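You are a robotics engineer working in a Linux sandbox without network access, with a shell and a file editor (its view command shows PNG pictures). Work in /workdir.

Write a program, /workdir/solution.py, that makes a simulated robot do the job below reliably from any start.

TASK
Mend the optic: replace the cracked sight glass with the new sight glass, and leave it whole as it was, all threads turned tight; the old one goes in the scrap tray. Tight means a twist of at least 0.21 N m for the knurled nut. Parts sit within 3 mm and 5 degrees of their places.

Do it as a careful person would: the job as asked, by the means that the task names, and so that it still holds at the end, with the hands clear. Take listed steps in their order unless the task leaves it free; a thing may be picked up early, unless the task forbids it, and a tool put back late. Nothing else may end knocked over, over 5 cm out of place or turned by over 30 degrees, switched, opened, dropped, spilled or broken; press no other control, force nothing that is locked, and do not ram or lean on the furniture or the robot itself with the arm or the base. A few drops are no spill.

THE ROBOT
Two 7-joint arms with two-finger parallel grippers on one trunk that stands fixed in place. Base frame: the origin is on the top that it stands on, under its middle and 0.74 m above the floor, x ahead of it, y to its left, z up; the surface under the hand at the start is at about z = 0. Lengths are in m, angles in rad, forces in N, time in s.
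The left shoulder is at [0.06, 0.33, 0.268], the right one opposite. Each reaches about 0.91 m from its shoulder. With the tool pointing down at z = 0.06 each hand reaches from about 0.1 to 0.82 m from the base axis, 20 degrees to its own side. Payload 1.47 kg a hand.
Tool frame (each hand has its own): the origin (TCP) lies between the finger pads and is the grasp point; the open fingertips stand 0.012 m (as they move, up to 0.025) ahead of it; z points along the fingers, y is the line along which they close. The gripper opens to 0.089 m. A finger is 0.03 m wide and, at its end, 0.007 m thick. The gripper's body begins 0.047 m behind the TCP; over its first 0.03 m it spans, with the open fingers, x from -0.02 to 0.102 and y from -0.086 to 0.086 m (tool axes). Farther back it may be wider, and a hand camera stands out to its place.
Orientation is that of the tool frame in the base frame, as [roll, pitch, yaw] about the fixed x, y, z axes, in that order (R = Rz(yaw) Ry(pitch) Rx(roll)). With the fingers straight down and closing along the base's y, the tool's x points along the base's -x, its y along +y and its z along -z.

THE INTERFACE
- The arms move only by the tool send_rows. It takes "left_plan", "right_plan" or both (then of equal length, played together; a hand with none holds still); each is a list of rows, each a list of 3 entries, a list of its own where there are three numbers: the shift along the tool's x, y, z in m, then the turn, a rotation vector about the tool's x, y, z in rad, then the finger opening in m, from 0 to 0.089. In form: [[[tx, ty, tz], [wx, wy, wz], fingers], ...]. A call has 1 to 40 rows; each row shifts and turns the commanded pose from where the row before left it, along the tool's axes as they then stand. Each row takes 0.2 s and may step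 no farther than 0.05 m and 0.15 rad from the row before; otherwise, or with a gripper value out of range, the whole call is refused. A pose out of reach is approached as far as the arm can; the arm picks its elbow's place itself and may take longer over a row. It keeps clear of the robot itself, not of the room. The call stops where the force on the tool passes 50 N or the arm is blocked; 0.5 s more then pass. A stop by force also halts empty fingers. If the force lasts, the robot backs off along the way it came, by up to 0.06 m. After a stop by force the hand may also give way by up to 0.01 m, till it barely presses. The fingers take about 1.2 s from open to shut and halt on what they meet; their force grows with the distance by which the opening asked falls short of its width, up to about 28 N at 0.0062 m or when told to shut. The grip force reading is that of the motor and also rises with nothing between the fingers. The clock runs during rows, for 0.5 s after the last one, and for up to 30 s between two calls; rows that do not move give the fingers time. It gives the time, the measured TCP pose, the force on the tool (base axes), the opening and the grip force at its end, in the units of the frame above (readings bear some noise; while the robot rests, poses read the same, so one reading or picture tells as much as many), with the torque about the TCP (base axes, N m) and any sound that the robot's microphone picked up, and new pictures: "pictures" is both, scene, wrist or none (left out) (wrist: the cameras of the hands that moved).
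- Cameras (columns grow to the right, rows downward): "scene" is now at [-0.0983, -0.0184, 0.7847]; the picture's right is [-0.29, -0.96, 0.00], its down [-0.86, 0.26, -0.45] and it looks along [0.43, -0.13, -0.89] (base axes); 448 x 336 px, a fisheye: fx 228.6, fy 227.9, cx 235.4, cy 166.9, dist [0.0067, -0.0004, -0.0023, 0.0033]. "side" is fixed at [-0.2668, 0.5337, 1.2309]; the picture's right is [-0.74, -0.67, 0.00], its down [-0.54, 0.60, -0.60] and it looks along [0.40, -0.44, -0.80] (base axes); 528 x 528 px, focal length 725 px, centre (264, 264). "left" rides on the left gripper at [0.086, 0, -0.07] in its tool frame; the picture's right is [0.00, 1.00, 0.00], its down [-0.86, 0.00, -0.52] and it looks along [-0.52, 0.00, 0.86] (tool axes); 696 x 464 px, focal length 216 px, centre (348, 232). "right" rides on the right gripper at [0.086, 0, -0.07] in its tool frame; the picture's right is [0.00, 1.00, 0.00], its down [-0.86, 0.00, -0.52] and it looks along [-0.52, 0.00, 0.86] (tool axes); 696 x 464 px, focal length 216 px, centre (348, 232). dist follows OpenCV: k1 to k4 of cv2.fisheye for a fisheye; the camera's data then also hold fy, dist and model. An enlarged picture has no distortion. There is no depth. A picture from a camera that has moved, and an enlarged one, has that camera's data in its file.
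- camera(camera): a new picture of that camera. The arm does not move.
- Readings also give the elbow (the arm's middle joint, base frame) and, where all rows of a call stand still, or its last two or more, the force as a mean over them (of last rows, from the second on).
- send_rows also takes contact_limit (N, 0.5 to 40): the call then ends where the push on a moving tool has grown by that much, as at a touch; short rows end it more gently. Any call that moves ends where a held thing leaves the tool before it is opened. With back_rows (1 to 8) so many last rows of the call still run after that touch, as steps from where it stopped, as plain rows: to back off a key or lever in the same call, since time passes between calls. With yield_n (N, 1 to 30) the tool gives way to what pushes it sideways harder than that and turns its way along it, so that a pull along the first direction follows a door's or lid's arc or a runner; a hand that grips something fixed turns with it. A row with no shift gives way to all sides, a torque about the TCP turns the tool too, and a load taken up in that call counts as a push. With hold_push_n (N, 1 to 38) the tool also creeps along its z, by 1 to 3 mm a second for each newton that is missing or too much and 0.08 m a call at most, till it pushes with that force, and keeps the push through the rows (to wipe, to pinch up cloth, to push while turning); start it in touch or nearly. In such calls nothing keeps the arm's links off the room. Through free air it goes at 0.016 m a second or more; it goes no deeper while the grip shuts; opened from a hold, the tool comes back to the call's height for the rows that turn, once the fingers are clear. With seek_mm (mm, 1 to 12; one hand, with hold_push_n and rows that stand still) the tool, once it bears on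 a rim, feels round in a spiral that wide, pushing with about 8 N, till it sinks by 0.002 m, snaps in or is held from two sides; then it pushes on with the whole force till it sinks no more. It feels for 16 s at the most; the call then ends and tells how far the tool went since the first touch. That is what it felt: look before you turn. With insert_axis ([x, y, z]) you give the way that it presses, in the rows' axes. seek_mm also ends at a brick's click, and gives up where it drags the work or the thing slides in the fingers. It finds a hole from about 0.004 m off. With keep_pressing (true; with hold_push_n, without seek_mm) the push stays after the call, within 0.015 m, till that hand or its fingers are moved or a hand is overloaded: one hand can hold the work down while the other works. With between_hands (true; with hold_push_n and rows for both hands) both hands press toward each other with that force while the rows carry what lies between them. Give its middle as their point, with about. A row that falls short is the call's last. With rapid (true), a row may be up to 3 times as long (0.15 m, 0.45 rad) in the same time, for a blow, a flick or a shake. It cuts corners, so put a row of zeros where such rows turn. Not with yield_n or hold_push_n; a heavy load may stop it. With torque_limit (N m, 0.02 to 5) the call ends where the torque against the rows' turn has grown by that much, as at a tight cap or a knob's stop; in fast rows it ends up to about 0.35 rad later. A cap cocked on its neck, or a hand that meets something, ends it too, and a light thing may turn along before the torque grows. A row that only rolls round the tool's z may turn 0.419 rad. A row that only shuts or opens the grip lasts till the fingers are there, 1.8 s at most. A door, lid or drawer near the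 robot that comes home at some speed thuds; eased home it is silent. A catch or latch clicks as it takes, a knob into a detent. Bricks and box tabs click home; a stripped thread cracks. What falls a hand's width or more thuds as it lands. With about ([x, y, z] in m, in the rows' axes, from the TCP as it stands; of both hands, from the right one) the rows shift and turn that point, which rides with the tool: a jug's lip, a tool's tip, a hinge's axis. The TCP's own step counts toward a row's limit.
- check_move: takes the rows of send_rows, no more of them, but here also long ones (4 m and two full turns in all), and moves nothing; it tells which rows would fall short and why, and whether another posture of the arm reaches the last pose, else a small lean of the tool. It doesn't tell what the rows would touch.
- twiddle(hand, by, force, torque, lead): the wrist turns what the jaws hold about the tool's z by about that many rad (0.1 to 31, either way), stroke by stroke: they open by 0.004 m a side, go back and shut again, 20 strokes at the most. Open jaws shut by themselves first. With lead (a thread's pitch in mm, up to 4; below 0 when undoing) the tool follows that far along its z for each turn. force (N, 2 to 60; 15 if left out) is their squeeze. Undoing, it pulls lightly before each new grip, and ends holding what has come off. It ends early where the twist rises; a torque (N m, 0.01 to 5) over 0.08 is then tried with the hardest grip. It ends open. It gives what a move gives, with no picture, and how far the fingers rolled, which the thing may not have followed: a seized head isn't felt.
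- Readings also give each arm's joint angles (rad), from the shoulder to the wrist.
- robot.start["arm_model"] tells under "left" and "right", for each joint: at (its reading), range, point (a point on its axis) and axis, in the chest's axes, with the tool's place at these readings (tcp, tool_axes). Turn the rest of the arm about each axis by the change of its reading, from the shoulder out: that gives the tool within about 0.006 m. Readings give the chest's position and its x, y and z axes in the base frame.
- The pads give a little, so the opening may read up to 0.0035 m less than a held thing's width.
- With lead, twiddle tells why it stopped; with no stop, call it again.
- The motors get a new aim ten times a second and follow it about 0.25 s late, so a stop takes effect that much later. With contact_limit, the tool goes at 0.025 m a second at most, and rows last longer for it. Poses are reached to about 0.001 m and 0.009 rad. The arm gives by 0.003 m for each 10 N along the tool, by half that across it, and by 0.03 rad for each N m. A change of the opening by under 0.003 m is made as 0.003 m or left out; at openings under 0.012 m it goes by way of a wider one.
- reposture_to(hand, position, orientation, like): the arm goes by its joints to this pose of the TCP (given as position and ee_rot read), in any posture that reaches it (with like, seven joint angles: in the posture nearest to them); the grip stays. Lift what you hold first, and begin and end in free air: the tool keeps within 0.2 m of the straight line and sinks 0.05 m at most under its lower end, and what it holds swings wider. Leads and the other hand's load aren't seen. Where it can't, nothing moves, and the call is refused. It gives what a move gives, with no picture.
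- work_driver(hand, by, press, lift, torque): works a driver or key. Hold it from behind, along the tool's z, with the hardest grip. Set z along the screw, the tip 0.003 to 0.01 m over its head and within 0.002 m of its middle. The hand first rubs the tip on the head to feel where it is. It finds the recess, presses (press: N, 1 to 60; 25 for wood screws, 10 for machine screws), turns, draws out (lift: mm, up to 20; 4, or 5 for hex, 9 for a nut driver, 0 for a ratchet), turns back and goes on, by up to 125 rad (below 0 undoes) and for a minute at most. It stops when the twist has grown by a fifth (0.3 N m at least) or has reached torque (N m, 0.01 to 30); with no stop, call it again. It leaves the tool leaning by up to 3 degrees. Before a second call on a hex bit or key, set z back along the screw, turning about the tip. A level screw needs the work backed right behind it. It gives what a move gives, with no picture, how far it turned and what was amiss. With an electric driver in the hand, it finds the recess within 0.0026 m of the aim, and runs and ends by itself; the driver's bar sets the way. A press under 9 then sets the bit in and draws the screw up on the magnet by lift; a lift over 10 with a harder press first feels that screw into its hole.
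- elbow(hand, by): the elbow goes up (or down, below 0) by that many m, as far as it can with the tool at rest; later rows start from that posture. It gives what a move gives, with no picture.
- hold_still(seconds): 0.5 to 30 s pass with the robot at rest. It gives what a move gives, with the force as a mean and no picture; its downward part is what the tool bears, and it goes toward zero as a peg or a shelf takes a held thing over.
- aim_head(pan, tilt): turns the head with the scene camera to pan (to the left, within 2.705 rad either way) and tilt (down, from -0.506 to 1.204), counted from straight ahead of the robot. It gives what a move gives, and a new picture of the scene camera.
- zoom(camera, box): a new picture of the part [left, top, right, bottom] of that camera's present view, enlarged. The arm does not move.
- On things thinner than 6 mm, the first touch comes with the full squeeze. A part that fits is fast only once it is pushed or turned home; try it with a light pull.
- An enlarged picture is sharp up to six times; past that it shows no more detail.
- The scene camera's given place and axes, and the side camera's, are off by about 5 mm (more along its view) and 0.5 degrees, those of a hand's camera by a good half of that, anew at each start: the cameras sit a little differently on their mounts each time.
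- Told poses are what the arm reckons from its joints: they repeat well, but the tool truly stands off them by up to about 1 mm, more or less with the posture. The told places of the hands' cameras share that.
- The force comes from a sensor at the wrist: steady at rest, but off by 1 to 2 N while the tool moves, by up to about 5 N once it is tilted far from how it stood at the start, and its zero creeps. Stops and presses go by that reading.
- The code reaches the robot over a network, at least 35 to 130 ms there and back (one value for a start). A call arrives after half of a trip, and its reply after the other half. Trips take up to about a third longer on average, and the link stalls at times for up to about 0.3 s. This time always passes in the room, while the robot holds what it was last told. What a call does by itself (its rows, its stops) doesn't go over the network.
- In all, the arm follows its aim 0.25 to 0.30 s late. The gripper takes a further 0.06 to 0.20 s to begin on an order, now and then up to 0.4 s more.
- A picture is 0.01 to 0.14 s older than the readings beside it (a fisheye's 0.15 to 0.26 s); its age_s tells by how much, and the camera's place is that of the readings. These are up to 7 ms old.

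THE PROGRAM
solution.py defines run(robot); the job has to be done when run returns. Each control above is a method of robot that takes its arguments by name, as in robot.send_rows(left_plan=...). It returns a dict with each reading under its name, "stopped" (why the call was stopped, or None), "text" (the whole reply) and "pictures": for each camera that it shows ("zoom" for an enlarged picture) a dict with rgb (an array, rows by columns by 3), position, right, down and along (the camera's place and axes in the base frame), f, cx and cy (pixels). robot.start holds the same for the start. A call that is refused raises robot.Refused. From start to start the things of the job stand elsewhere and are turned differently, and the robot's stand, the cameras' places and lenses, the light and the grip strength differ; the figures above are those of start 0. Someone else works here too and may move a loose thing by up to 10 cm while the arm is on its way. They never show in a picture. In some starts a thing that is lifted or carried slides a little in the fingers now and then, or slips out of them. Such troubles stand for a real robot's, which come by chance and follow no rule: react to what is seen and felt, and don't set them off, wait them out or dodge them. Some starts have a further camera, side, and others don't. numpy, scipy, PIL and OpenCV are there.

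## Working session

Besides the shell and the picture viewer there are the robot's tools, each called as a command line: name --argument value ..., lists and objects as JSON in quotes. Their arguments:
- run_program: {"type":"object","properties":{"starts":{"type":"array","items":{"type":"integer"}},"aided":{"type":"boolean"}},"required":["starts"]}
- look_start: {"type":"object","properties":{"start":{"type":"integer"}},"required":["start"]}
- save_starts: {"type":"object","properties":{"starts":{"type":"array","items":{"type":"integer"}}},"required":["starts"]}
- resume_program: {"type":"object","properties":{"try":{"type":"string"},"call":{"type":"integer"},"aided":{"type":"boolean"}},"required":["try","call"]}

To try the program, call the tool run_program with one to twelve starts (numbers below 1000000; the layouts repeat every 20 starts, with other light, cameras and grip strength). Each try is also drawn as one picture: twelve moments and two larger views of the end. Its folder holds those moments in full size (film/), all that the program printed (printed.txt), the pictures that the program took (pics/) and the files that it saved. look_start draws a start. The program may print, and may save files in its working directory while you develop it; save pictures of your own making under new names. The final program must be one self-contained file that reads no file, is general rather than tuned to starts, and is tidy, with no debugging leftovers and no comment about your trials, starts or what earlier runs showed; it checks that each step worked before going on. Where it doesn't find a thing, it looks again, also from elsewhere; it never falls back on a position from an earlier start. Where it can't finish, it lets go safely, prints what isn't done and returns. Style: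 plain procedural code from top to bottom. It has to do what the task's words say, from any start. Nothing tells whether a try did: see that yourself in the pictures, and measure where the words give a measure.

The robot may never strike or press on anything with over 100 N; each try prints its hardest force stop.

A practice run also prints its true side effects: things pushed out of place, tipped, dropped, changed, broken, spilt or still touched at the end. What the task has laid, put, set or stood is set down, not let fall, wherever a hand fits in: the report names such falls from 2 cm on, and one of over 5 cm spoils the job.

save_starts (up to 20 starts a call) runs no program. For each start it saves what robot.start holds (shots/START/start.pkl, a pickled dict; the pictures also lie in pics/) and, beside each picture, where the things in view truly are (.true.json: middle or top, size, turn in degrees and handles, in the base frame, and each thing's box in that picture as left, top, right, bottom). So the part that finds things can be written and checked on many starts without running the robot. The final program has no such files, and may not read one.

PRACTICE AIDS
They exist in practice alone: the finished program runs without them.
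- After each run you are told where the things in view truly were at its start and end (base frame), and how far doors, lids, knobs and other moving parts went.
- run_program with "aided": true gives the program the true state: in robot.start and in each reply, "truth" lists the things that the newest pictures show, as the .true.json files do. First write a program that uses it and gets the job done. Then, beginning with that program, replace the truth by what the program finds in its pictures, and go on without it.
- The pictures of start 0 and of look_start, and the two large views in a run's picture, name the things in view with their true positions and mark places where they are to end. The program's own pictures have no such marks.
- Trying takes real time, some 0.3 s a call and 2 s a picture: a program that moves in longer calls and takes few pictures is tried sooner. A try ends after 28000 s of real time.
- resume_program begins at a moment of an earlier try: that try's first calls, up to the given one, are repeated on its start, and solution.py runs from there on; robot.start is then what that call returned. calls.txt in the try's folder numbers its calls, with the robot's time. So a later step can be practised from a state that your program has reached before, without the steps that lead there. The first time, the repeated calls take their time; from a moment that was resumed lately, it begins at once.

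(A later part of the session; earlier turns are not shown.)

```bash
cd /workdir && (python -m pyflakes prog.py 2>&1 | head); python - <<'E'
import re,ast
s=open('/workdir/prog.py').read()
t=ast.parse(s)
names=[n.name for n in t.body if isinstance(n,(ast.FunctionDef,ast.ClassDef))]+[x.id for n in t.body if isinstance(n,ast.Assign) for x in n.targets]
print([n for n in names if len(re.findall(r'\b'+n+r'\b',s))<2], len(s.splitlines()), max(map(len,s.splitlines())))
E
sed -n 112,215p prog.py; sed -n '/^# -* finding things/,/^def spot_optic/p' prog.py
```

```text
python3.13: No module named pyflakes
[] 1186 119

# ---------------------------------------------------------------- the things and the hand

def mark(points, colour, kind, contrast, side=(0, 0, 0), least=-1.0):
    """An outline on a part; it shows where the way to the camera has at least that share of the side."""
    return SimpleNamespace(points=points, colour=colour, kind=kind, contrast=contrast, side=side, least=least)


# width: across the fingers; squeeze: by how much they are told to shut beyond it; grip: the TCP's height over
# the underside; seat: the underside's height on the optic; entry: its height just before it engages;
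# proof: the share of its marks that a picture has to show; doubt: the merit that a search asks beyond that;
# rests: the tilts at which it comes to rest, upright first, each with the number of headings to try.
UP = np.array([0.0, 0.0, 1.0])
GLASS = SimpleNamespace(
    width=0.0414, height=0.038, squeeze=0.012, grip=0.036, seat=0.076, entry=0.092, proof=0.36, doubt=0.024,
    rests=((0, 1), (0.35, 12), (1.57, 48)), shape=drum(0.0207, 0, 0.038),
    marks=[mark(ring(0.0207, 0.0341), "blue", "line", 0.012),
           mark(ring(0.0207, 0.0036), "blue", "line", 0.012),
           mark(ring(0.0206, 0.038), "light", "any", 0.008, UP, -0.2),
           mark(ring(0.0172, 0.038), "light", "any", 0.008, UP, 0.2),
           mark(ring(0.0206, 0), "light", "any", 0.008, -UP, -0.2),
           mark(ring(0.0172, 0), "light", "any", 0.008, -UP, 0.2)])
NUT = SimpleNamespace(
    width=0.030, height=0.040, squeeze=0.012, grip=0.027, seat=0.141, entry=0.156, proof=0.55, doubt=0.006,
    rests=((0, 1), (0.55, 12), (1.68, 48), (3.14, 1)),
    shape=np.vstack([drum(0.015, 0, 0.012), ring(0.0095, 0.040, 16)]),
    marks=[mark(np.vstack([ring(0.00945, 0.040), drum(0.0114, 0.0137, 0.0232, 48)]), "tan", "edge", 0.05, UP, -0.6),
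           mark(ring(0.00615, 0.040), "light", "any", 0.03, UP, 0.2),
           mark(ring(0.0095, 0.040), "light", "any", 0.02, UP, 0.2),
           mark(drum(0.015, 0, 0.012, 48), "light", "any", 0.02, -UP, -0.4),
           mark(ring(0.003, 0), "black", "edge", 0.03, -UP, 0.2)])
HEAD = SimpleNamespace(
    width=0.042, height=0.018, squeeze=0.012, grip=0.0265, seat=0.123, entry=0.156, proof=0.45, doubt=0.015,
    rests=((0, 36), (1.57, 36), (-1.57, 36)), shape=box((-0.021, 0.021), (-0.021, 0.021), (0, 0.018)),
    marks=[mark(box((-0.0208, 0.0208), (-0.0208, 0.0208), (0.0003, 0.0178)), "black", "edge", 0.04),
           mark(box([-0.021], (-0.0142, 0.0142), (0.0024, 0.0148)), "light", "edge", 0.06, (-1, 0, 0), 0.2),
           mark(ring(0.0033, 0.018), "light", "any", 0.02, UP, 0.3),
           mark(ring(0.0033, 0), "light", "any", 0.02, -UP, 0.3)])
SEAL = SimpleNamespace(
    width=0.049, height=0.014, squeeze=0.004, grip=0.0255, seat=0.109, entry=0.152, proof=0.45, doubt=0.02,
    rests=((0, 1), (1.57, 48), (3.14, 1)), shape=drum(0.0245, 0, 0.014),
    marks=[mark(drum(0.0245, 0.0002, 0.014, 48), "orange", "edge", 0.06),
           mark(ring(0.0245, 0.014), "light", "any", 0.02, UP, 0.1),
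           mark(ring(0.0033, 0.014), "black", "edge", 0.03, UP, 0.3),
           mark(ring(0.0245, 0), "light", "any", 0.02, -UP, 0.1),
           mark(ring(0.0208, 0), "light", "any", 0.02, -UP, 0.1),
           mark(ring(0.0033, 0.005), "black", "edge", 0.03, -UP, 0.4)])
PARTS = {"nut": NUT, "head": HEAD, "seal": SEAL, "old glass": GLASS, "new glass": GLASS}
LABEL_SIDE = box([-0.021], np.linspace(-0.017, 0.017, 60), np.linspace(0.001, 0.016, 26))
ROD_TOP = 0.152
THREAD_LENGTH = 0.006
PITCH = 0.001
FULL_TWIST = 0.42  # N m, twice what counts as tight
LEAST_TWIST = 0.25  # N m; from here the hand turns on only so far, since the fingers may slip before the full twist
STROKE = (-0.7, 2.9)  # the span of the hand's yaw on the nut; a wider one swings the elbow too far
TRAY_FLOOR = 0.004
PLATE_TOP = 0.01

SOLIDS = {  # convex pieces that the hand keeps clear of
    "optic": [box((-0.043, 0.066), (-0.067, 0.067), (0, PLATE_TOP)), box((-0.01, 0.01), (-0.048, 0.048), (0, 0.04)),
              box((0, 0.058), (-0.018, 0.018), (0, 0.072)), drum(0.026, 0, 0.09), drum(0.004, 0, ROD_TOP)],
    "leaflet": [np.vstack([box((0, 0.2), (-0.212, 0.212), [0]), box([0.135], (-0.212, 0.212), [0.267])])],
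    "tray": [box((-0.067, 0.067), (-0.057, 0.057), (0, TRAY_FLOOR)),
             *(box((side * 0.056, side * 0.067), (-0.057, 0.057), (0, 0.031)) for side in (-1, 1)),
             *(box((-0.067, 0.067), (side * 0.046, side * 0.057), (0, 0.031)) for side in (-1, 1))],
    "obstacle": [drum(0.03, 0, 0.04)],
    "robot": [drum(0.08, 0, 0.25) + (0.06, 0.33, 0), drum(0.08, 0, 0.25) + (0.06, -0.33, 0),
              box((-0.1, 0.06), (-0.05, 0.05), (0, 0.1))],
    **{name: [part.shape] for name, part in PARTS.items()},
}

FLIP = np.diag([-1.0, 1.0, -1.0])
SHOULDER = np.array([0.06, 0.33])
HAND = np.vstack([block((-0.035, 0.035), (-0.055, 0.055), (-0.15, -0.047)), drum(0.06, -0.24, -0.17),
                  block((-0.057, -0.035), (-0.04, 0.04), (-0.118, -0.08)),
                  block((0.035, 0.113), (-0.018, 0.018), (-0.1, -0.065)),
                  np.linspace((0.03, 0, -0.015), (0.08, 0, -0.065), 6)])  # the last is the camera's line of sight
FINGER = np.vstack([block((-0.016, 0.016), (0, 0.009), (0.005, 0.02)), block((-0.016, 0.016), (0, 0.015), (-0.02, 0)),
                    block((-0.016, 0.016), (0, 0.046), (-0.085, -0.022))])
PLAY = 0.014  # by how much the fingers open wider than a part
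RIGHT_STATIONS = [([0.15, -0.75, 0.45], -2.3, [-1.25, 0, 0, 1.7, 0, 1.5, -2.1]),  # its way to the back, out of the way
                  ([-0.26, -0.62, 0.45], -3.35, [-2.3, 0, 0, 1.7, 0, 1.5, -2.1])]
LEFT_STATION = ([0.33, 0.15, 0.42], 0.0, [0.7, -0.5, -0.1, 1.95, 0, 1.65, -2.5])
YAWS = np.arange(-2, 12) * np.pi / 8
LEANS = (0, 0.3, -0.3, 0.55, -0.55)
LEAN_SPAN = (-0.6, 1.05)  # leaning farther, the hand would meet the table
LOOKOUTS = [(0.27, 0.10), (0.29, -0.15), (0.30, 0.28), (0.38, 0.05), (0.24, -0.02)]
LOOKOUT_HEIGHT = 0.40
SEARCH_RADIUS = 0.55  # round the optic, short of the table's edges
ATTEMPTS = 14  # for each step
CELL = 0.001
TABLE = np.stack(np.meshgrid(np.arange(0.02, 0.62, CELL), np.arange(-0.45, 0.6, CELL), indexing="ij"), -1)


def hand_points(width):
    """The gripper and what it holds, in the tool frame."""
    finger = FINGER + (0, width / 2, 0)
    held = [apply(S.grip, PARTS[S.held].shape)] if S.held else []
    return np.vstack([HAND, finger, finger * (1, -1, 1), *held])


def solids(skip=()):
    return [apply(frame, solid) for name, frame in S.where.items()
            if name not in skip and name != S.held for solid in SOLIDS[name]]
# ---------------------------------------------------------------- finding things

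def middle_of(name, frame):
    return apply(frame, np.array([0, 0, PARTS[name].height / 2]))


def on_optic(name):
    offset = S.where[name][:3, 3] - S.where["optic"][:3, 3]
    return np.linalg.norm(offset[:2]) < 0.01 and offset[2] > 0.05


def in_tray(name):
    place = apply(np.linalg.inv(S.where["tray"]), middle_of(name, S.where[name]))
    return np.all(np.abs(place) < (0.05, 0.04, 0.035))


def stands(frame):
    return frame[2, 2] > 0.985


def settle(pic, name, guess, askew=False, slack=0.012):
    """Fits a part near a guess; one that all but stands upright, or on the table, is taken to do so."""
    if askew or not stands(guess):
        guess, merit, _ = fit([pic], name, guess, (0.005, 0.005, 0.002, 0.1, 0.1, 0.3), slack)
        if not stands(guess):
            return guess, merit
    aloft = guess[2, 3] > 0.003
    guess = upright(guess[:3, 3] * (1, 1, aloft), heading(guess[:3, :3]))
    return fit([pic], name, guess, (0.005, 0.005, 0.005 * aloft, 0, 0, 0.1 * (name == "head")), slack)[:2]


def resting(name, place, axes):
    """A part, so turned, with its middle over a place and its lowest point on it."""
    foot = np.r_[middle_of(name, pose(axes=axes))[:2], (PARTS[name].shape @ axes[2]).min()]
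    return pose(place - foot, axes)


def shades_at(pic, colour, points):
    return cv2.remap(channel(pic, colour), project(pic, points)[None].astype(np.float32), None, cv2.INTER_LINEAR)[0]


def identify(name, place, strayed):
    """The pose and merit of a part that stands near a place or, if it has strayed, rests there in any way."""
    part = PARTS[name]
    pic = close_up(place + UP * part.height / 2, 0.05)
    if place[2] == 0:
        pic["rgb"] = np.where(open_view(pic, [name, "tray"], PLATE_TOP)[..., None], pic["rgb"], np.nan)
    guesses = [resting(name, place, rot(UP * 2 * np.pi * k / count) @ rot([0, tilt, 0]))
               for tilt, count in (part.rests if strayed else part.rests[:1]) for k in range(count)]
    frame, merit = max((settle(pic, name, guess, strayed, 0.02 if strayed else 0.012) for guess in guesses),
                       key=lambda result: result[1])
    amber = np.mean(shades_at(pic, "tan", apply(frame, drum(0.019, 0, GLASS.height))) > 0.08) > 0.25
    return frame, -1.0 if part is GLASS and amber != (name == "old glass") else merit


def label_in(pic, frame):
    """The shades on the head's label side, scaled so that a product of two tells how alike they are."""
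    shades = shades_at(pic, "light", apply(frame, LABEL_SIDE))
    return (shades - shades.mean()) / (np.linalg.norm(shades - shades.mean()) + 1e-9)


def read_label():
    """Looks at the head from side to side till its label tells which way round it is."""
    frame = S.where["head"]
    twins = [frame @ pose(UP * HEAD.height * flip, rot(UP * quarter * np.pi / 2) @ rot([flip * np.pi, 0, 0]))
             for flip in (0, 1) for quarter in range(4)]
    for yaw in YAWS[::4] + 0.3:
        view = grasp("head", yaw)
        view = at_height(view @ pose((0.04, 0, 0)), 0.2)
        if clearances([view], S.opening)[0] > 0.01 and reachable(view):
            travel(view)
            pic = close_up(middle_of("head", frame), 0.04)
            seen = [settle(pic, "head", twin)[0] for twin in twins if shows(pic, HEAD.marks[1], twin)]
            matches = [label_in(pic, twin) @ S.label for twin in seen]
            if max(matches, default=0) > 0.5:
                S.where["head"] = seen[np.argmax(matches)]
                return


def hover_over(name, place):
    """Brings the hand as low over a place as there is room for."""
    views = [hand_down(place + UP * height, yaw, lean)
             for height in (0.11, 0.15, 0.2) for yaw in YAWS[::2] for lean in LEANS[:3]]
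    costs = [view[2, 3] + abs(lean_of(view)) for view in views] + whims(len(views))
    travel(views[best_of(views, S.opening, [name], costs)])


def search(name, near, strayed):
    """Looks for a part on the table, from one lookout after another. Later attempts begin elsewhere and ask less."""
    nearness = np.exp(-np.sum((TABLE - near) ** 2, 2) / 0.25)
    nearness[np.linalg.norm(TABLE - S.where["optic"][:2, 3], axis=2) > SEARCH_RADIUS] = 0
    lookouts = sorted(LOOKOUTS, key=lambda lookout: np.linalg.norm(lookout - near))
    for lookout in np.roll(lookouts, -(S.attempt // 2), 0):
        travel(hand_down([*lookout, LOOKOUT_HEIGHT]))
        chart = np.max([likeness(pic, name, strayed) for pic in tiles()], 0)
        for place in peaks(chart * nearness, 0.15):
            if strayed:
                with suppress(Mishap):
                    hover_over(name, np.r_[place, 0])
            frame, merit = identify(name, np.r_[place, 0], strayed)
            if merit > PARTS[name].doubt * (1 - S.attempt / ATTEMPTS):
                return frame
    raise Mishap(f"the {name} is nowhere to be seen")


def find(name):
    """Finds a part that is not where it was thought to be: on the rod, or else on the table, however it lies."""
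    play(rows_along(between(S.tool, hand_down(LEFT_STATION[0]), 0.035, 0.14)))
    take_station("left", *LEFT_STATION)
    travel(hand_down([*S.where["optic"][:2, 3], 0.22]))
    frame, merit = identify(name, S.where["optic"][:3, 3] + UP * (PARTS[name].seat + 0.002), False)
    S.where[name] = frame if merit > PARTS[name].doubt / 2 else search(name, S.where[name][:2, 3], True)
    if name == "head" and S.label is not None:
        read_label()


def spot_optic(pic):
```

```bash
cd /workdir && ls && wc -l prog.py && sed -n 1,330p prog.py
```

```text
DROPS
__pycache__
dev.py
dims.py
ed.py
grid.py
lg.sh
lm.sh
mont.py
off.py
pics
prog.py
prog_v1.py
prog_v2.py
prog_v3.py
prog_v3a.py
runs
shots
sol_dev.py
solution.py
start0
sup.py
t1.py
t2.py
t3.py
t4.py
t5.py
t6.py
t7.py
t8.py
t_chart.py
t_col.py
t_fail.py
t_feas.py
t_first.py
t_id.py
t_id2.py
t_id3.py
t_ids.py
t_map.py
t_merit.py
t_miss.py
t_miss2.py
t_room.py
t_room2.py
t_undo.py
v
vis.py
wrap.py
1186 prog.py
"""Replaces the optic's cracked sight glass, with the left arm and its hand camera.

Poses are 4 x 4 matrices in the base frame. A part's origin is the middle of its underside.
"""
from contextlib import suppress
from itertools import product
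from types import SimpleNamespace

import cv2
import numpy as np
from scipy.optimize import least_squares
from scipy.spatial import ConvexHull
from scipy.spatial.transform import Rotation


class Mishap(Exception):
    """A step did not work out."""


S = SimpleNamespace()  # the robot and all that is known so far; filled in by run()


# ---------------------------------------------------------------- geometry

def rot(vector):
    return Rotation.from_rotvec(vector).as_matrix()


def rotvec(axes):
    return Rotation.from_matrix(axes).as_rotvec()


def pose(position=(0, 0, 0), axes=np.eye(3)):
    return np.vstack([np.column_stack([axes, position]), [0, 0, 0, 1]])


def upright(position, yaw=0.0):
    return pose(position, rot([0, 0, yaw]))


def hand_down(position, yaw=0.0, lean=0.0):
    """The tool with its fingers down; at yaw 0 the camera is on the robot's side, and a lean raises it."""
    return pose(position, rot([0, 0, yaw]) @ FLIP @ rot([0, lean, 0]))


def at_height(frame, z):
    return pose([*frame[:2, 3], z], frame[:3, :3])


def raised(frame, by):
    return at_height(frame, frame[2, 3] + by)


def apply(frame, points):
    return points @ frame[:3, :3].T + frame[:3, 3]


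def heading(axes):
    """The turn about the vertical, counted within the span that the wrist allows."""
    _, _, z, w = Rotation.from_matrix(axes).as_quat()
    return (2 * np.arctan2(z, w) + 1.3) % (2 * np.pi) - 1.3


def yaw_of(tool):
    return heading(tool[:3, :3] @ FLIP)


def lean_of(tool):
    """How far the tool leans about the line along which its fingers close."""
    return np.arcsin(tool[2, 0])


def endwise(grip):
    """Whether the fingers have a part by its two ends, as they may a lying one."""
    return abs(grip[1, 2]) > 0.7


def righting_lean(grip):
    """The lean of the tool at which a part, so gripped, is upright; there is none for an endwise grip."""
    return 0.0 if endwise(grip) else np.arctan2(grip[0, 2], -grip[2, 2])


def between(start, goal, step, turn):
    """Tool poses from start to goal, at most step m and turn rad apart."""
    yaws = [yaw_of(start), yaw_of(goal)]
    leans = [rotvec(frame[:3, :3] @ FLIP @ rot([0, 0, -yaw])) for frame, yaw in zip((start, goal), yaws)]
    shift = goal[:3, 3] - start[:3, 3]
    angle = abs(yaws[1] - yaws[0]) + np.linalg.norm(leans[1] - leans[0])
    count = int(max(np.linalg.norm(shift) / step, angle / turn)) + 1
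    return [pose(start[:3, 3] + t * shift,
                 rot((1 - t) * leans[0] + t * leans[1]) @ rot([0, 0, (1 - t) * yaws[0] + t * yaws[1]]) @ FLIP)
            for t in np.linspace(0, 1, count + 1)]


def ring(radius, z, count=48):
    angles = np.arange(count) * 2 * np.pi / count
    return np.stack([radius * np.cos(angles), radius * np.sin(angles), np.full(count, z)], 1)


def drum(radius, low, high, count=16):
    return np.vstack([ring(radius, low, count), ring(radius, high, count)])


def box(xs, ys, zs):
    return np.array([[x, y, z] for x in xs for y in ys for z in zs], float)


def block(*spans):
    """Points that fill a box."""
    return box(*(np.linspace(low, high, int((high - low) / 0.015) + 2) for low, high in spans))


# ---------------------------------------------------------------- the things and the hand

def mark(points, colour, kind, contrast, side=(0, 0, 0), least=-1.0):
    """An outline on a part; it shows where the way to the camera has at least that share of the side."""
    return SimpleNamespace(points=points, colour=colour, kind=kind, contrast=contrast, side=side, least=least)


# width: across the fingers; squeeze: by how much they are told to shut beyond it; grip: the TCP's height over
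# the underside; seat: the underside's height on the optic; entry: its height just before it engages;
# proof: the share of its marks that a picture has to show; doubt: the merit that a search asks beyond that;
# rests: the tilts at which it comes to rest, upright first, each with the number of headings to try.
UP = np.array([0.0, 0.0, 1.0])
GLASS = SimpleNamespace(
    width=0.0414, height=0.038, squeeze=0.012, grip=0.036, seat=0.076, entry=0.092, proof=0.36, doubt=0.024,
    rests=((0, 1), (0.35, 12), (1.57, 48)), shape=drum(0.0207, 0, 0.038),
    marks=[mark(ring(0.0207, 0.0341), "blue", "line", 0.012),
           mark(ring(0.0207, 0.0036), "blue", "line", 0.012),
           mark(ring(0.0206, 0.038), "light", "any", 0.008, UP, -0.2),
           mark(ring(0.0172, 0.038), "light", "any", 0.008, UP, 0.2),
           mark(ring(0.0206, 0), "light", "any", 0.008, -UP, -0.2),
           mark(ring(0.0172, 0), "light", "any", 0.008, -UP, 0.2)])
NUT = SimpleNamespace(
    width=0.030, height=0.040, squeeze=0.012, grip=0.027, seat=0.141, entry=0.156, proof=0.55, doubt=0.006,
    rests=((0, 1), (0.55, 12), (1.68, 48), (3.14, 1)),
    shape=np.vstack([drum(0.015, 0, 0.012), ring(0.0095, 0.040, 16)]),
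    marks=[mark(np.vstack([ring(0.00945, 0.040), drum(0.0114, 0.0137, 0.0232, 48)]), "tan", "edge", 0.05, UP, -0.6),
           mark(ring(0.00615, 0.040), "light", "any", 0.03, UP, 0.2),
           mark(ring(0.0095, 0.040), "light", "any", 0.02, UP, 0.2),
           mark(drum(0.015, 0, 0.012, 48), "light", "any", 0.02, -UP, -0.4),
           mark(ring(0.003, 0), "black", "edge", 0.03, -UP, 0.2)])
HEAD = SimpleNamespace(
    width=0.042, height=0.018, squeeze=0.012, grip=0.0265, seat=0.123, entry=0.156, proof=0.45, doubt=0.015,
    rests=((0, 36), (1.57, 36), (-1.57, 36)), shape=box((-0.021, 0.021), (-0.021, 0.021), (0, 0.018)),
    marks=[mark(box((-0.0208, 0.0208), (-0.0208, 0.0208), (0.0003, 0.0178)), "black", "edge", 0.04),
           mark(box([-0.021], (-0.0142, 0.0142), (0.0024, 0.0148)), "light", "edge", 0.06, (-1, 0, 0), 0.2),
           mark(ring(0.0033, 0.018), "light", "any", 0.02, UP, 0.3),
           mark(ring(0.0033, 0), "light", "any", 0.02, -UP, 0.3)])
SEAL = SimpleNamespace(
    width=0.049, height=0.014, squeeze=0.004, grip=0.0255, seat=0.109, entry=0.152, proof=0.45, doubt=0.02,
    rests=((0, 1), (1.57, 48), (3.14, 1)), shape=drum(0.0245, 0, 0.014),
    marks=[mark(drum(0.0245, 0.0002, 0.014, 48), "orange", "edge", 0.06),
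           mark(ring(0.0245, 0.014), "light", "any", 0.02, UP, 0.1),
           mark(ring(0.0033, 0.014), "black", "edge", 0.03, UP, 0.3),
           mark(ring(0.0245, 0), "light", "any", 0.02, -UP, 0.1),
           mark(ring(0.0208, 0), "light", "any", 0.02, -UP, 0.1),
           mark(ring(0.0033, 0.005), "black", "edge", 0.03, -UP, 0.4)])
PARTS = {"nut": NUT, "head": HEAD, "seal": SEAL, "old glass": GLASS, "new glass": GLASS}
LABEL_SIDE = box([-0.021], np.linspace(-0.017, 0.017, 60), np.linspace(0.001, 0.016, 26))
ROD_TOP = 0.152
THREAD_LENGTH = 0.006
PITCH = 0.001
FULL_TWIST = 0.42  # N m, twice what counts as tight
LEAST_TWIST = 0.25  # N m; from here the hand turns on only so far, since the fingers may slip before the full twist
STROKE = (-0.7, 2.9)  # the span of the hand's yaw on the nut; a wider one swings the elbow too far
TRAY_FLOOR = 0.004
PLATE_TOP = 0.01

SOLIDS = {  # convex pieces that the hand keeps clear of
    "optic": [box((-0.043, 0.066), (-0.067, 0.067), (0, PLATE_TOP)), box((-0.01, 0.01), (-0.048, 0.048), (0, 0.04)),
              box((0, 0.058), (-0.018, 0.018), (0, 0.072)), drum(0.026, 0, 0.09), drum(0.004, 0, ROD_TOP)],
    "leaflet": [np.vstack([box((0, 0.2), (-0.212, 0.212), [0]), box([0.135], (-0.212, 0.212), [0.267])])],
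    "tray": [box((-0.067, 0.067), (-0.057, 0.057), (0, TRAY_FLOOR)),
             *(box((side * 0.056, side * 0.067), (-0.057, 0.057), (0, 0.031)) for side in (-1, 1)),
             *(box((-0.067, 0.067), (side * 0.046, side * 0.057), (0, 0.031)) for side in (-1, 1))],
    "obstacle": [drum(0.03, 0, 0.04)],
    "robot": [drum(0.08, 0, 0.25) + (0.06, 0.33, 0), drum(0.08, 0, 0.25) + (0.06, -0.33, 0),
              box((-0.1, 0.06), (-0.05, 0.05), (0, 0.1))],
    **{name: [part.shape] for name, part in PARTS.items()},
}

FLIP = np.diag([-1.0, 1.0, -1.0])
SHOULDER = np.array([0.06, 0.33])
HAND = np.vstack([block((-0.035, 0.035), (-0.055, 0.055), (-0.15, -0.047)), drum(0.06, -0.24, -0.17),
                  block((-0.057, -0.035), (-0.04, 0.04), (-0.118, -0.08)),
                  block((0.035, 0.113), (-0.018, 0.018), (-0.1, -0.065)),
                  np.linspace((0.03, 0, -0.015), (0.08, 0, -0.065), 6)])  # the last is the camera's line of sight
FINGER = np.vstack([block((-0.016, 0.016), (0, 0.009), (0.005, 0.02)), block((-0.016, 0.016), (0, 0.015), (-0.02, 0)),
                    block((-0.016, 0.016), (0, 0.046), (-0.085, -0.022))])
PLAY = 0.014  # by how much the fingers open wider than a part
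RIGHT_STATIONS = [([0.15, -0.75, 0.45], -2.3, [-1.25, 0, 0, 1.7, 0, 1.5, -2.1]),  # its way to the back, out of the way
                  ([-0.26, -0.62, 0.45], -3.35, [-2.3, 0, 0, 1.7, 0, 1.5, -2.1])]
LEFT_STATION = ([0.33, 0.15, 0.42], 0.0, [0.7, -0.5, -0.1, 1.95, 0, 1.65, -2.5])
YAWS = np.arange(-2, 12) * np.pi / 8
LEANS = (0, 0.3, -0.3, 0.55, -0.55)
LEAN_SPAN = (-0.6, 1.05)  # leaning farther, the hand would meet the table
LOOKOUTS = [(0.27, 0.10), (0.29, -0.15), (0.30, 0.28), (0.38, 0.05), (0.24, -0.02)]
LOOKOUT_HEIGHT = 0.40
SEARCH_RADIUS = 0.55  # round the optic, short of the table's edges
ATTEMPTS = 14  # for each step
CELL = 0.001
TABLE = np.stack(np.meshgrid(np.arange(0.02, 0.62, CELL), np.arange(-0.45, 0.6, CELL), indexing="ij"), -1)


def hand_points(width):
    """The gripper and what it holds, in the tool frame."""
    finger = FINGER + (0, width / 2, 0)
    held = [apply(S.grip, PARTS[S.held].shape)] if S.held else []
    return np.vstack([HAND, finger, finger * (1, -1, 1), *held])


def solids(skip=()):
    return [apply(frame, solid) for name, frame in S.where.items()
            if name not in skip and name != S.held for solid in SOLIDS[name]]


def forearm(tool):
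    """Points along the middle of the wrist and the forearm, which rises from there toward the shoulder."""
    home = np.r_[SHOULDER - tool[:2, 3], 0]
    aside = home - (home @ tool[:3, 2]) * tool[:3, 2]
    wrist = tool[:3, 3] - 0.247 * tool[:3, 2] + 0.076 * aside / np.linalg.norm(aside)
    way = np.r_[SHOULDER - wrist[:2], 0]
    return wrist + np.outer(np.linspace(0, 0.2, 9), way / np.linalg.norm(way) + UP / 2)


def clearances(tools, widths, skip=()):
    """The gap between the hand or forearm and the things round them, for each of these tool poses."""
    def gap(points, hulls):
        return min((points @ hull[:, :3].T + hull[:, 3]).max(1).min() for hull in hulls)

    near, far = ([ConvexHull(solid).equations for solid in solids(names)] for names in (skip, ["robot"]))
    return np.array([min(gap(apply(tool, hand_points(width)), near), gap(forearm(tool), far) - 0.07)
                     for tool, width in zip(tools, np.broadcast_to(widths, len(tools)))])


# ---------------------------------------------------------------- pictures

def camera_of(pic):
    return pose(pic["position"], np.array([pic["right"], pic["down"], pic["along"]]).T)


def project(pic, points, lens=None):
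    """Pixels of base-frame points; lens is the shift and turn by which the camera sits off its told pose."""
    lens = S.lens if lens is None else lens
    camera = camera_of(pic) @ pose(lens[:3], rot(lens[3:]))
    rays = (points - camera[:3, 3]) @ camera[:3, :3]
    return rays[..., :2] / np.maximum(rays[..., 2:], 1e-3) * pic["f"] + (pic["cx"] - 0.5, pic["cy"] - 0.5)


def channel(pic, colour):
    """How light, black, white, tan, orange, red or blue each pixel is, against the grey of the table."""
    if colour not in pic:
        rgb = cv2.GaussianBlur((pic["rgb"] / S.white).astype(np.float32), (0, 0), 1.0)
        r, g, b = cv2.split(rgb)
        total = r + g + b + 40
        rg, gb = (r - g) / total, (g - b) / total
        pic.update(light=np.log(total) / 6, black=-np.log(rgb.max(2) + 13) / 6, white=np.log(rgb.min(2) + 13) / 6,
                   tan=gb + np.minimum(rg, 0.3 - 1.5 * rg) / 2, orange=np.minimum(rg, 4 * gb),
                   red=rg - 2 * np.abs(gb), blue=(b - (r + g) / 2) / total)
    return pic[colour]


def note_camera(pic):
    """Averages where the camera rides on the tool, and takes the tool's pose from it, as that is steadier."""
    S.mounts.append(np.linalg.inv(tool_of(S.reading)) @ camera_of(pic))
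    mean = np.mean(S.mounts, 0)
    S.mount = pose(mean[:3, 3], rot(rotvec(mean[:3, :3])))
    S.tool = camera_of(pic) @ np.linalg.inv(S.mount)
    return pic


def zoom(*corners):
    return note_camera(S.robot.zoom(camera="left", box=[float(v) for v in corners])["pictures"]["zoom"])


def overview():
    return note_camera(S.robot.camera(camera="left")["pictures"]["left"])


def close_up(point, radius):
    """An enlarged picture of what lies within radius of a point."""
    full = S.robot.start["pictures"]["left"]
    size = np.array(full["rgb"].shape[1::-1])
    ray = apply(np.linalg.inv(S.tool @ S.mount), point)
    depth = max(ray[2], 0.05)
    half = np.clip(full["f"] * radius / depth, size[1] / 12, size[1] / 2) * size / size[1]
    middle = np.clip(ray[:2] / depth * full["f"] + (full["cx"], full["cy"]), half, size - half)
    return zoom(*(middle - half), *(middle + half))


def tiles():
    """Enlarged pictures of the table ahead of the fingers."""
    return [zoom(left, top, left + 232, top + 155) for top in (0, 115) for left in (136, 328)]


# ---------------------------------------------------------------- rough search, on maps of the table

def on_plane(pic, image, z):
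    """An image laid out over TABLE, as if all it shows lay at height z."""
    pixels = project(pic, np.dstack([TABLE, np.full(TABLE.shape[:2], z)])).astype(np.float32)
    return cv2.remap(image.astype(np.float32), pixels, None, cv2.INTER_LINEAR)


def open_view(pic, skip, over=0.0):
    """The pixels that neither the fingers cover, nor known things that stand higher than over."""
    mask = np.ones(pic["rgb"].shape[:2], np.uint8)
    mask[max(0, int(pic["cy"] + 0.16 * pic["f"])):] = 0
    for solid in solids(skip):
        if solid[:, 2].max() > over:
            pixels = np.clip(project(pic, solid), -20000, 20000).astype(np.int32)
            cv2.fillConvexPoly(mask, cv2.convexHull(pixels), 0)
    return cv2.erode(mask, np.ones((5, 5)))


def patches(pic, mask, colour, levels, z, size):
    """For each place, how much of the colour there is round it, within about that size."""
    image = channel(pic, colour)
    if colour in ("black", "white"):
        image = image - np.median(image)
    return cv2.GaussianBlur(on_plane(pic, np.interp(image, levels, (0, 1)) * mask, z), (0, 0), 0.35 * size / CELL)


def circles(pic, mask, colour, level, z, radii):
    """For each place, how well the edges round it run along circles of these radii."""
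    gx, gy = np.gradient(cv2.GaussianBlur(on_plane(pic, channel(pic, colour), z), (0, 0), 0.7))
    weight = (cv2.erode(on_plane(pic, mask, z), np.ones((5, 5))) > 0.99) / (gx * gx + gy * gy + level ** 2)
    x, y = np.mgrid[-25:26, -25:26] * CELL + 1e-9
    band = sum(np.exp(-0.5 * ((np.hypot(x, y) - radius) / CELL) ** 2) for radius in radii)
    band /= band.sum() * (x * x + y * y)
```

```bash
cd /workdir && sed -n 330,760p prog.py
```

```text
    band /= band.sum() * (x * x + y * y)
    return (cv2.filter2D((gx * gx - gy * gy) * weight, -1, band * (x * x - y * y))
            + cv2.filter2D(2 * gx * gy * weight, -1, band * 2 * x * y))


def likeness(pic, name, strayed):
    """For each place on the table, the tray's floor or the optic's plate, how much it looks like the part."""
    mask = open_view(pic, [name], PLATE_TOP)
    if name == "nut":
        return patches(pic, mask, "tan", (0, 0.1), 0.02, 0.022)
    if name == "seal":
        return patches(pic, mask, "orange", (0.1, 0.2), 0.010, 0.04)
    if name == "head":  # its top may mirror the light, and it may lie label up
        bore, top, body, shade = (patches(pic, mask, "black", (0, 0.15), 0.016, size)
                                  for size in (0.007, 0.02, 0.04, 0.15))
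        return np.maximum(bore - top, 0) + body - shade + patches(pic, mask, "white", (0.04, 0.08), 0.042, 0.04)
    off_plate = open_view(pic, [name], TRAY_FLOOR)
    chart = (circles(pic, mask, "light", 0.003, 0.038, (0.017, 0.0205))
             + sum(circles(pic, off_plate, "blue", 0.004, height, [0.0205]) for height in (0.004, 0.034)))
    return np.maximum(chart, 4 * patches(pic, off_plate, "blue", (0, 0.08), 0.03, 0.05)) if strayed else chart


def peaks(chart, least, count=3):
    """The best places of a chart, best first."""
    places = []
    while len(places) < count and chart.max() > least:
        places.append(TABLE[np.unravel_index(chart.argmax(), chart.shape)])
        chart = chart * (np.linalg.norm(TABLE - places[-1], axis=2) > 0.035)
    return places


def spot_leaflet(pic):
    """The leaflet's front edge is the longest step from the table up to something lighter."""
    light = on_plane(pic, channel(pic, "light"), 0)
    seen = on_plane(pic, open_view(pic, S.where), 0) > 0.99
    step = np.clip(np.roll(light, -5, 0) - np.roll(light, 5, 0), 0, 0.03) / 0.03 * np.roll(seen, 5, 0)
    best = (0.5, None)
    for yaw in np.radians(np.arange(-30, 30.1, 1.0)):
        line = np.zeros((421, 421), np.float32)
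        end = 210 * np.array([np.cos(yaw), -np.sin(yaw)])
        cv2.line(line, *(tuple(int(v) for v in np.rint(210 + sign * end)) for sign in (-1, 1)), 1.0, 5)
        chart = cv2.filter2D(step.astype(np.float32), -1, line / line.sum(), borderType=cv2.BORDER_CONSTANT)
        if chart.max() > best[0]:
            best = (chart.max(), upright([*peaks(chart, 0, 1)[0], 0], yaw))
    return best[1]


def spot_tray(pic):
    """The tray is the red patch of its size."""
    red = on_plane(pic, channel(pic, "red") * open_view(pic, ["tray", *PARTS]), 0.02) > 0.07
    for outline in cv2.findContours(red.astype(np.uint8), cv2.RETR_EXTERNAL, cv2.CHAIN_APPROX_SIMPLE)[0]:
        (column, row), (first, second), angle = cv2.minAreaRect(outline)
        if 0.095 < min(first, second) * CELL and 0.12 < max(first, second) * CELL < 0.175:
            yaw = np.radians(90 - angle if first > second else -angle)
            return upright([*TABLE[int(row), int(column)], 0], yaw)
    return None


# ---------------------------------------------------------------- exact poses, from outlines

def trace(pixels, count=72):
    """Even samples along the hull of some pixels: as weights of those pixels, with outward normals."""
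    hull = cv2.convexHull(pixels.astype(np.float32), returnPoints=False)[:, 0]
    after = np.roll(hull, -1)
    sides = pixels[after] - pixels[hull]
    lengths = np.linalg.norm(sides, axis=1) + 1e-9
    ends = np.cumsum(lengths)
    at = (np.arange(count) + 0.5) / count * ends[-1]
    side = np.searchsorted(ends, at)
    rest = (ends[side] - at) / lengths[side]
    mix = np.zeros((count, len(pixels)))
    mix[np.arange(count), hull[side]] = rest
    mix[np.arange(count), after[side]] += 1 - rest
    return mix, sides[side, ::-1] * (1, -1) / lengths[side, None]


def strength(pic, mark, pixels, normals):
    """How strongly a mark's edge or line shows at these pixels; 1 is plain to see."""
    def sample(offset):
        at = (pixels + offset * normals).astype(np.float32)
        return cv2.remap(channel(pic, mark.colour), at, None, cv2.INTER_LINEAR, borderValue=np.nan)

    value = sample(0) - np.maximum(sample(-5), sample(5)) if mark.kind == "line" else sample(-1.5) - sample(1.5)
    return np.nan_to_num(np.abs(value) if mark.kind == "any" else value) / mark.contrast


def shows(pic, mark, frame):
    way = apply(np.linalg.inv(frame), np.array(pic["position"])) - mark.points.mean(0)
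    return way @ mark.side > mark.least * np.linalg.norm(way)


def best_shift(pic, outlines, reach):
    """The shift in pixels, up to reach, at which all outlines together match the picture best."""
    steps = np.arange(-(reach // 2), reach // 2 + 1) * 2
    shifts = box(steps, steps, [0])[:, :2]
    score = sum(np.tanh(strength(pic, mark, pixels + shifts[:, None], normals) / 2).mean(1)
                for mark, _, pixels, normals in outlines)
    return shifts[score.argmax()]


def nearest_edges(pic, mark, pixels, normals, reach):
    """The nearest strong edge along each normal, and how far it can be trusted."""
    offsets = np.linspace(-reach, reach, 4 * reach + 1)
    value = strength(pic, mark, pixels[:, None] + offsets[:, None] * normals[:, None], normals[:, None])
    best = np.argmax((value * np.exp(-0.5 * (offsets / reach) ** 2))[:, 1:-1], 1) + 1
    before, peak, after = (value[np.arange(len(best)), best + d] for d in (-1, 0, 1))
    shift = offsets[best] + 0.25 * np.clip((before - after) / np.minimum(before - 2 * peak + after, -1e-9), -1, 1)
    return pixels + shift[:, None] * normals, np.clip(peak - 0.3, 0, 1)


def fit(pics, name, start, spread, slack, axes=np.eye(3), lens_spread=(0,) * 6):
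    """Fits a part's marks to pictures, from a start that is off by up to slack.

    spread tells how far the part may shift and turn along the axes. Gives the part's pose, its merit
    (above 0 if the pictures bear out enough of the marks in view) and the camera's correction.
    """
    spread = np.r_[spread, lens_spread]
    free = spread > 0
    middle = middle_of(name, start)
    marks = [mark for mark in PARTS[name].marks if shows(pics[0], mark, start)]

    def unpack(x):
        change = np.zeros(12)
        change[free] = x * spread[free]
        turn = rot(axes @ change[3:6])
        return pose(middle + axes @ change[:3] - turn @ middle, turn) @ start, S.lens + change[6:]

    def outlines_in(pic, frame, lens):
        for mark in marks:
            mix, normals = trace(project(pic, apply(frame, mark.points), lens))
            yield mark, mix @ mark.points, project(pic, apply(frame, mix @ mark.points), lens), normals

    def misses(x):
        frame, lens = unpack(x)
        return np.array([np.sum((project(pic, apply(frame, points), lens) - edges) * normals, 1)
                         for pic, points, normals, edges, _ in matches])

    def cost(x):
        scaled = misses(x) / max(0.7, reach / 5)
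        soft = scaled if reach == 10 else np.sign(scaled) * np.sqrt(np.log1p(scaled ** 2))
        return np.r_[(trust * soft).ravel(), x]

    x = np.zeros(free.sum())
    for reach in (10, 8, 5, 3, 3):
        matches = []
        for pic in pics:
            outlines, shift = list(outlines_in(pic, *unpack(x))), 0
            if reach == 10:
                scale = pic["f"] / np.linalg.norm(middle - pic["position"])
                shift = best_shift(pic, outlines, min(160, int(slack * scale)))
            matches += [(pic, points, normals, *nearest_edges(pic, mark, pixels + shift, normals, reach))
                        for mark, points, pixels, normals in outlines]
        trust = np.array([match[4] for match in matches])
        x = least_squares(cost, x, max_nfev=12).x
    support = np.mean((np.abs(misses(x)) < 2) & (trust > 0.4), 1).reshape(len(pics), -1).mean(0)
    sizes = [np.linalg.norm(np.ptp(mark.points, axis=0)) for mark in marks]
    frame, lens = unpack(x)
    return frame, (support - PARTS[name].proof) @ sizes, lens


# ---------------------------------------------------------------- moving

def tool_of(reply):
    return pose(reply["left_position"], Rotation.from_euler("xyz", reply["left_ee_rot"]).as_matrix())


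def take_reading(reply):
    S.reading, S.tool = reply, tool_of(reply)


def rows_along(tools):
    steps = [np.linalg.inv(a) @ b for a, b in zip(tools, tools[1:])]
    return [[step[:3, 3].tolist(), rotvec(step[:3, :3]).tolist(), S.opening] for step in steps]


def release():
    """Notes that the held part has left the fingers, and gives its name."""
    name, S.held = S.held, None
    S.where[name] = S.tool @ S.grip
    return name


def play(rows, **limits):
    """Plays rows and tells whether they were stopped."""
    for first in range(0, len(rows), 40):
        take_reading(S.robot.send_rows(left_plan=rows[first:first + 40], **limits))
        narrow = S.reading["left_gripper_width"] < max(S.opening + 0.001, S.span - 0.006)
        if S.held and (narrow or "left the tool" in str(S.reading["stopped"])):
            raise Mishap(f"the {release()} slipped out of the fingers")
        if S.reading["stopped"]:
            return True
    return False


def still(count=1):
    return [[[0, 0, 0], [0, 0, 0], S.opening]] * count


def set_fingers(opening):
    S.opening = float(opening)
    play(still())


def move(*goals):
    """Moves through free air, straight from goal to goal."""
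    tools = [S.tool]
    for goal in goals:
        tools += between(tools[-1], goal, 0.035, 0.14)[1:]
    play(rows_along(tools) + still())
    if np.linalg.norm(S.tool[:3, 3] - goals[-1][:3, 3]) > 0.006:
        raise Mishap("the arm did not get where it was sent")


def feel(by, limit, step=0.004):
    """Goes straight up or down and tells whether it met something."""
    return play(rows_along(between(S.tool, raised(S.tool, by), step, 0.14)), contact_limit=limit)


def route(goal):
    """Up, across at the lowest clear height, and down; nothing if there is no clear way."""
    for height in np.arange(max(S.tool[2, 3], goal[2, 3]), 0.5, 0.015):
        corners = [at_height(S.tool, height), at_height(goal, height)]
        if clearances(between(*corners, 0.02, 0.2), max(S.opening, 0.04)).min() > 0.012:
            return corners + [goal]
    return []


def raise_elbow():
    """Lifts the elbow if it has sagged to one side, so that the forearm stays high over the table."""
    reach, elbow = S.tool[:2, 3] - SHOULDER, S.reading["left_elbow"][:2] - SHOULDER
    if abs(reach[0] * elbow[1] - reach[1] * elbow[0]) > 0.08 * np.linalg.norm(reach):
        take_reading(S.robot.elbow(hand="left", by=0.3))


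def travel(goal):
    corners = route(goal)
    if not corners:
        raise Mishap("there is no clear way")
    for corner in corners:
        if not np.allclose(S.tool[:3, 3], corner[:3, 3], atol=0.002) or not np.allclose(S.tool, corner, atol=0.01):
            move(corner)
        raise_elbow()


def reachable(goal):
    tools = [S.tool]
    for corner in route(goal):
        tools += between(tools[-1], corner, 0.2, 1.0)[1:]
    return len(tools) > 1 and "every row is in reach" in S.robot.check_move(left_plan=rows_along(tools))["text"]


def best_of(tools, widths, skip, costs):
    """Which of these tool poses is in reach and leaves the hand room; rather a cheap one, easy on the wrist."""
    gaps = clearances(tools, widths, skip)
    strain = [0.001 * abs(yaw_of(tool)) - 0.02 * tool[:2, 2] @ (tool[:2, 3] - SHOULDER) for tool in tools]
    for k in np.argsort((costs + strain - np.minimum(gaps, 0.015)).round(4), kind="stable"):
        if gaps[k] > 0.002 and reachable(tools[k]):
            return k
    raise Mishap("the hand has no room there")


def whims(count):
    """Small random costs that grow with the setbacks, so that other ways get their turn."""
    return S.dice.random(count) * 0.005 * S.attempt


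def take_station(hand, position, yaw, like):
    """Lifts an empty hand high over the table, then takes its arm to a set posture."""
    axes = Rotation.from_euler("xyz", S.reading[hand + "_ee_rot"]).as_matrix()
    rise = max(0.0, 0.43 - S.reading[hand + "_position"][2])
    S.robot.send_rows(**{hand + "_plan": [[(axes[2] * rise / 10).tolist(), [0, 0, 0], S.opening]] * 10})
    angles = Rotation.from_matrix(hand_down(position, yaw)[:3, :3]).as_euler("xyz").tolist()
    take_reading(S.robot.reposture_to(hand=hand, position=position, orientation=angles, like=like))


# ---------------------------------------------------------------- finding things

def middle_of(name, frame):
    return apply(frame, np.array([0, 0, PARTS[name].height / 2]))


def on_optic(name):
    offset = S.where[name][:3, 3] - S.where["optic"][:3, 3]
    return np.linalg.norm(offset[:2]) < 0.01 and offset[2] > 0.05


def in_tray(name):
    place = apply(np.linalg.inv(S.where["tray"]), middle_of(name, S.where[name]))
    return np.all(np.abs(place) < (0.05, 0.04, 0.035))


def stands(frame):
    return frame[2, 2] > 0.985


def settle(pic, name, guess, askew=False, slack=0.012):
    """Fits a part near a guess; one that all but stands upright, or on the table, is taken to do so."""
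    if askew or not stands(guess):
        guess, merit, _ = fit([pic], name, guess, (0.005, 0.005, 0.002, 0.1, 0.1, 0.3), slack)
        if not stands(guess):
            return guess, merit
    aloft = guess[2, 3] > 0.003
    guess = upright(guess[:3, 3] * (1, 1, aloft), heading(guess[:3, :3]))
    return fit([pic], name, guess, (0.005, 0.005, 0.005 * aloft, 0, 0, 0.1 * (name == "head")), slack)[:2]


def resting(name, place, axes):
    """A part, so turned, with its middle over a place and its lowest point on it."""
    foot = np.r_[middle_of(name, pose(axes=axes))[:2], (PARTS[name].shape @ axes[2]).min()]
    return pose(place - foot, axes)


def shades_at(pic, colour, points):
    return cv2.remap(channel(pic, colour), project(pic, points)[None].astype(np.float32), None, cv2.INTER_LINEAR)[0]


def identify(name, place, strayed):
    """The pose and merit of a part that stands near a place or, if it has strayed, rests there in any way."""
    part = PARTS[name]
    pic = close_up(place + UP * part.height / 2, 0.05)
    if place[2] == 0:
        pic["rgb"] = np.where(open_view(pic, [name, "tray"], PLATE_TOP)[..., None], pic["rgb"], np.nan)
    guesses = [resting(name, place, rot(UP * 2 * np.pi * k / count) @ rot([0, tilt, 0]))
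               for tilt, count in (part.rests if strayed else part.rests[:1]) for k in range(count)]
    frame, merit = max((settle(pic, name, guess, strayed, 0.02 if strayed else 0.012) for guess in guesses),
                       key=lambda result: result[1])
    amber = np.mean(shades_at(pic, "tan", apply(frame, drum(0.019, 0, GLASS.height))) > 0.08) > 0.25
    return frame, -1.0 if part is GLASS and amber != (name == "old glass") else merit


def label_in(pic, frame):
    """The shades on the head's label side, scaled so that a product of two tells how alike they are."""
    shades = shades_at(pic, "light", apply(frame, LABEL_SIDE))
    return (shades - shades.mean()) / (np.linalg.norm(shades - shades.mean()) + 1e-9)


def read_label():
    """Looks at the head from side to side till its label tells which way round it is."""
    frame = S.where["head"]
    twins = [frame @ pose(UP * HEAD.height * flip, rot(UP * quarter * np.pi / 2) @ rot([flip * np.pi, 0, 0]))
             for flip in (0, 1) for quarter in range(4)]
    for yaw in YAWS[::4] + 0.3:
        view = grasp("head", yaw)
        view = at_height(view @ pose((0.04, 0, 0)), 0.2)
        if clearances([view], S.opening)[0] > 0.01 and reachable(view):
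            travel(view)
            pic = close_up(middle_of("head", frame), 0.04)
            seen = [settle(pic, "head", twin)[0] for twin in twins if shows(pic, HEAD.marks[1], twin)]
            matches = [label_in(pic, twin) @ S.label for twin in seen]
            if max(matches, default=0) > 0.5:
                S.where["head"] = seen[np.argmax(matches)]
                return


def hover_over(name, place):
    """Brings the hand as low over a place as there is room for."""
    views = [hand_down(place + UP * height, yaw, lean)
             for height in (0.11, 0.15, 0.2) for yaw in YAWS[::2] for lean in LEANS[:3]]
    costs = [view[2, 3] + abs(lean_of(view)) for view in views] + whims(len(views))
    travel(views[best_of(views, S.opening, [name], costs)])


def search(name, near, strayed):
    """Looks for a part on the table, from one lookout after another. Later attempts begin elsewhere and ask less."""
    nearness = np.exp(-np.sum((TABLE - near) ** 2, 2) / 0.25)
    nearness[np.linalg.norm(TABLE - S.where["optic"][:2, 3], axis=2) > SEARCH_RADIUS] = 0
    lookouts = sorted(LOOKOUTS, key=lambda lookout: np.linalg.norm(lookout - near))
    for lookout in np.roll(lookouts, -(S.attempt // 2), 0):
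        travel(hand_down([*lookout, LOOKOUT_HEIGHT]))
        chart = np.max([likeness(pic, name, strayed) for pic in tiles()], 0)
        for place in peaks(chart * nearness, 0.15):
            if strayed:
                with suppress(Mishap):
                    hover_over(name, np.r_[place, 0])
            frame, merit = identify(name, np.r_[place, 0], strayed)
            if merit > PARTS[name].doubt * (1 - S.attempt / ATTEMPTS):
                return frame
    raise Mishap(f"the {name} is nowhere to be seen")


def find(name):
    """Finds a part that is not where it was thought to be: on the rod, or else on the table, however it lies."""
    play(rows_along(between(S.tool, hand_down(LEFT_STATION[0]), 0.035, 0.14)))
    take_station("left", *LEFT_STATION)
    travel(hand_down([*S.where["optic"][:2, 3], 0.22]))
    frame, merit = identify(name, S.where["optic"][:3, 3] + UP * (PARTS[name].seat + 0.002), False)
    S.where[name] = frame if merit > PARTS[name].doubt / 2 else search(name, S.where[name][:2, 3], True)
    if name == "head" and S.label is not None:
        read_label()


def spot_optic(pic):
    """The optic is the cork over a blue plate."""
    mask = open_view(pic, [])
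    chart = patches(pic, mask, "blue", (0, 0.1), 0.008, 0.1) * patches(pic, mask, "tan", (0, 0.1), 0.168, 0.025)
    for place in peaks(chart, 0.15):
        guess = upright([*place, NUT.seat])
        if fit([close_up(middle_of("nut", guess), 0.045)], "nut", guess, (0.005,) * 3 + (0,) * 3, 0.02)[1] > 0:
            return upright([*place, 0])
    return None


def survey():
    """Finds the leaflet, the tray and, roughly, the optic."""
    for lookout in LOOKOUTS:
        move(at_height(S.tool, LOOKOUT_HEIGHT), hand_down([*lookout, LOOKOUT_HEIGHT]))
        raise_elbow()
        pic = overview()
        if S.white is None:
            S.white = np.median(pic["rgb"][40:240, 100:-100].reshape(-1, 3), 0) / 128
        for name, spot in (("leaflet", spot_leaflet), ("tray", spot_tray), ("optic", spot_optic)):
            frame = spot(pic) if name not in S.where else None
            if frame is not None:
                S.where[name] = frame
        if {"leaflet", "tray", "optic"} <= set(S.where):
            return
    raise Mishap("the optic, the tray or the leaflet is nowhere to be seen")


def calibrate():
    """Looks at the cork from several sides; that gives the optic's axis and how the camera truly sits."""
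    nut = at_height(S.where["optic"], NUT.seat)
    pics = []
    for offset, height, yaw in (((0.03, 0.04), 0.28, 0), ((-0.02, -0.04), 0.28, 0), ((0, 0), 0.28, 1.5),
                                ((0, 0), 0.28, 3), ((0, 0), 0.175, 3), ((0, 0), 0.175, 1.5), ((0, 0), 0.175, 0)):
        move(hand_down([*(nut[:2, 3] + offset), height], yaw))
        raise_elbow()
        pics.append(close_up(middle_of("nut", nut), 0.04))
    for slack in (0.018, 0.012, 0.006):
        nut, merit, S.lens = fit(pics, "nut", nut, (0.005, 0.005, 0, 0, 0, 0), slack,
                                 lens_spread=(0.004,) * 3 + (0.006,) * 3)
```

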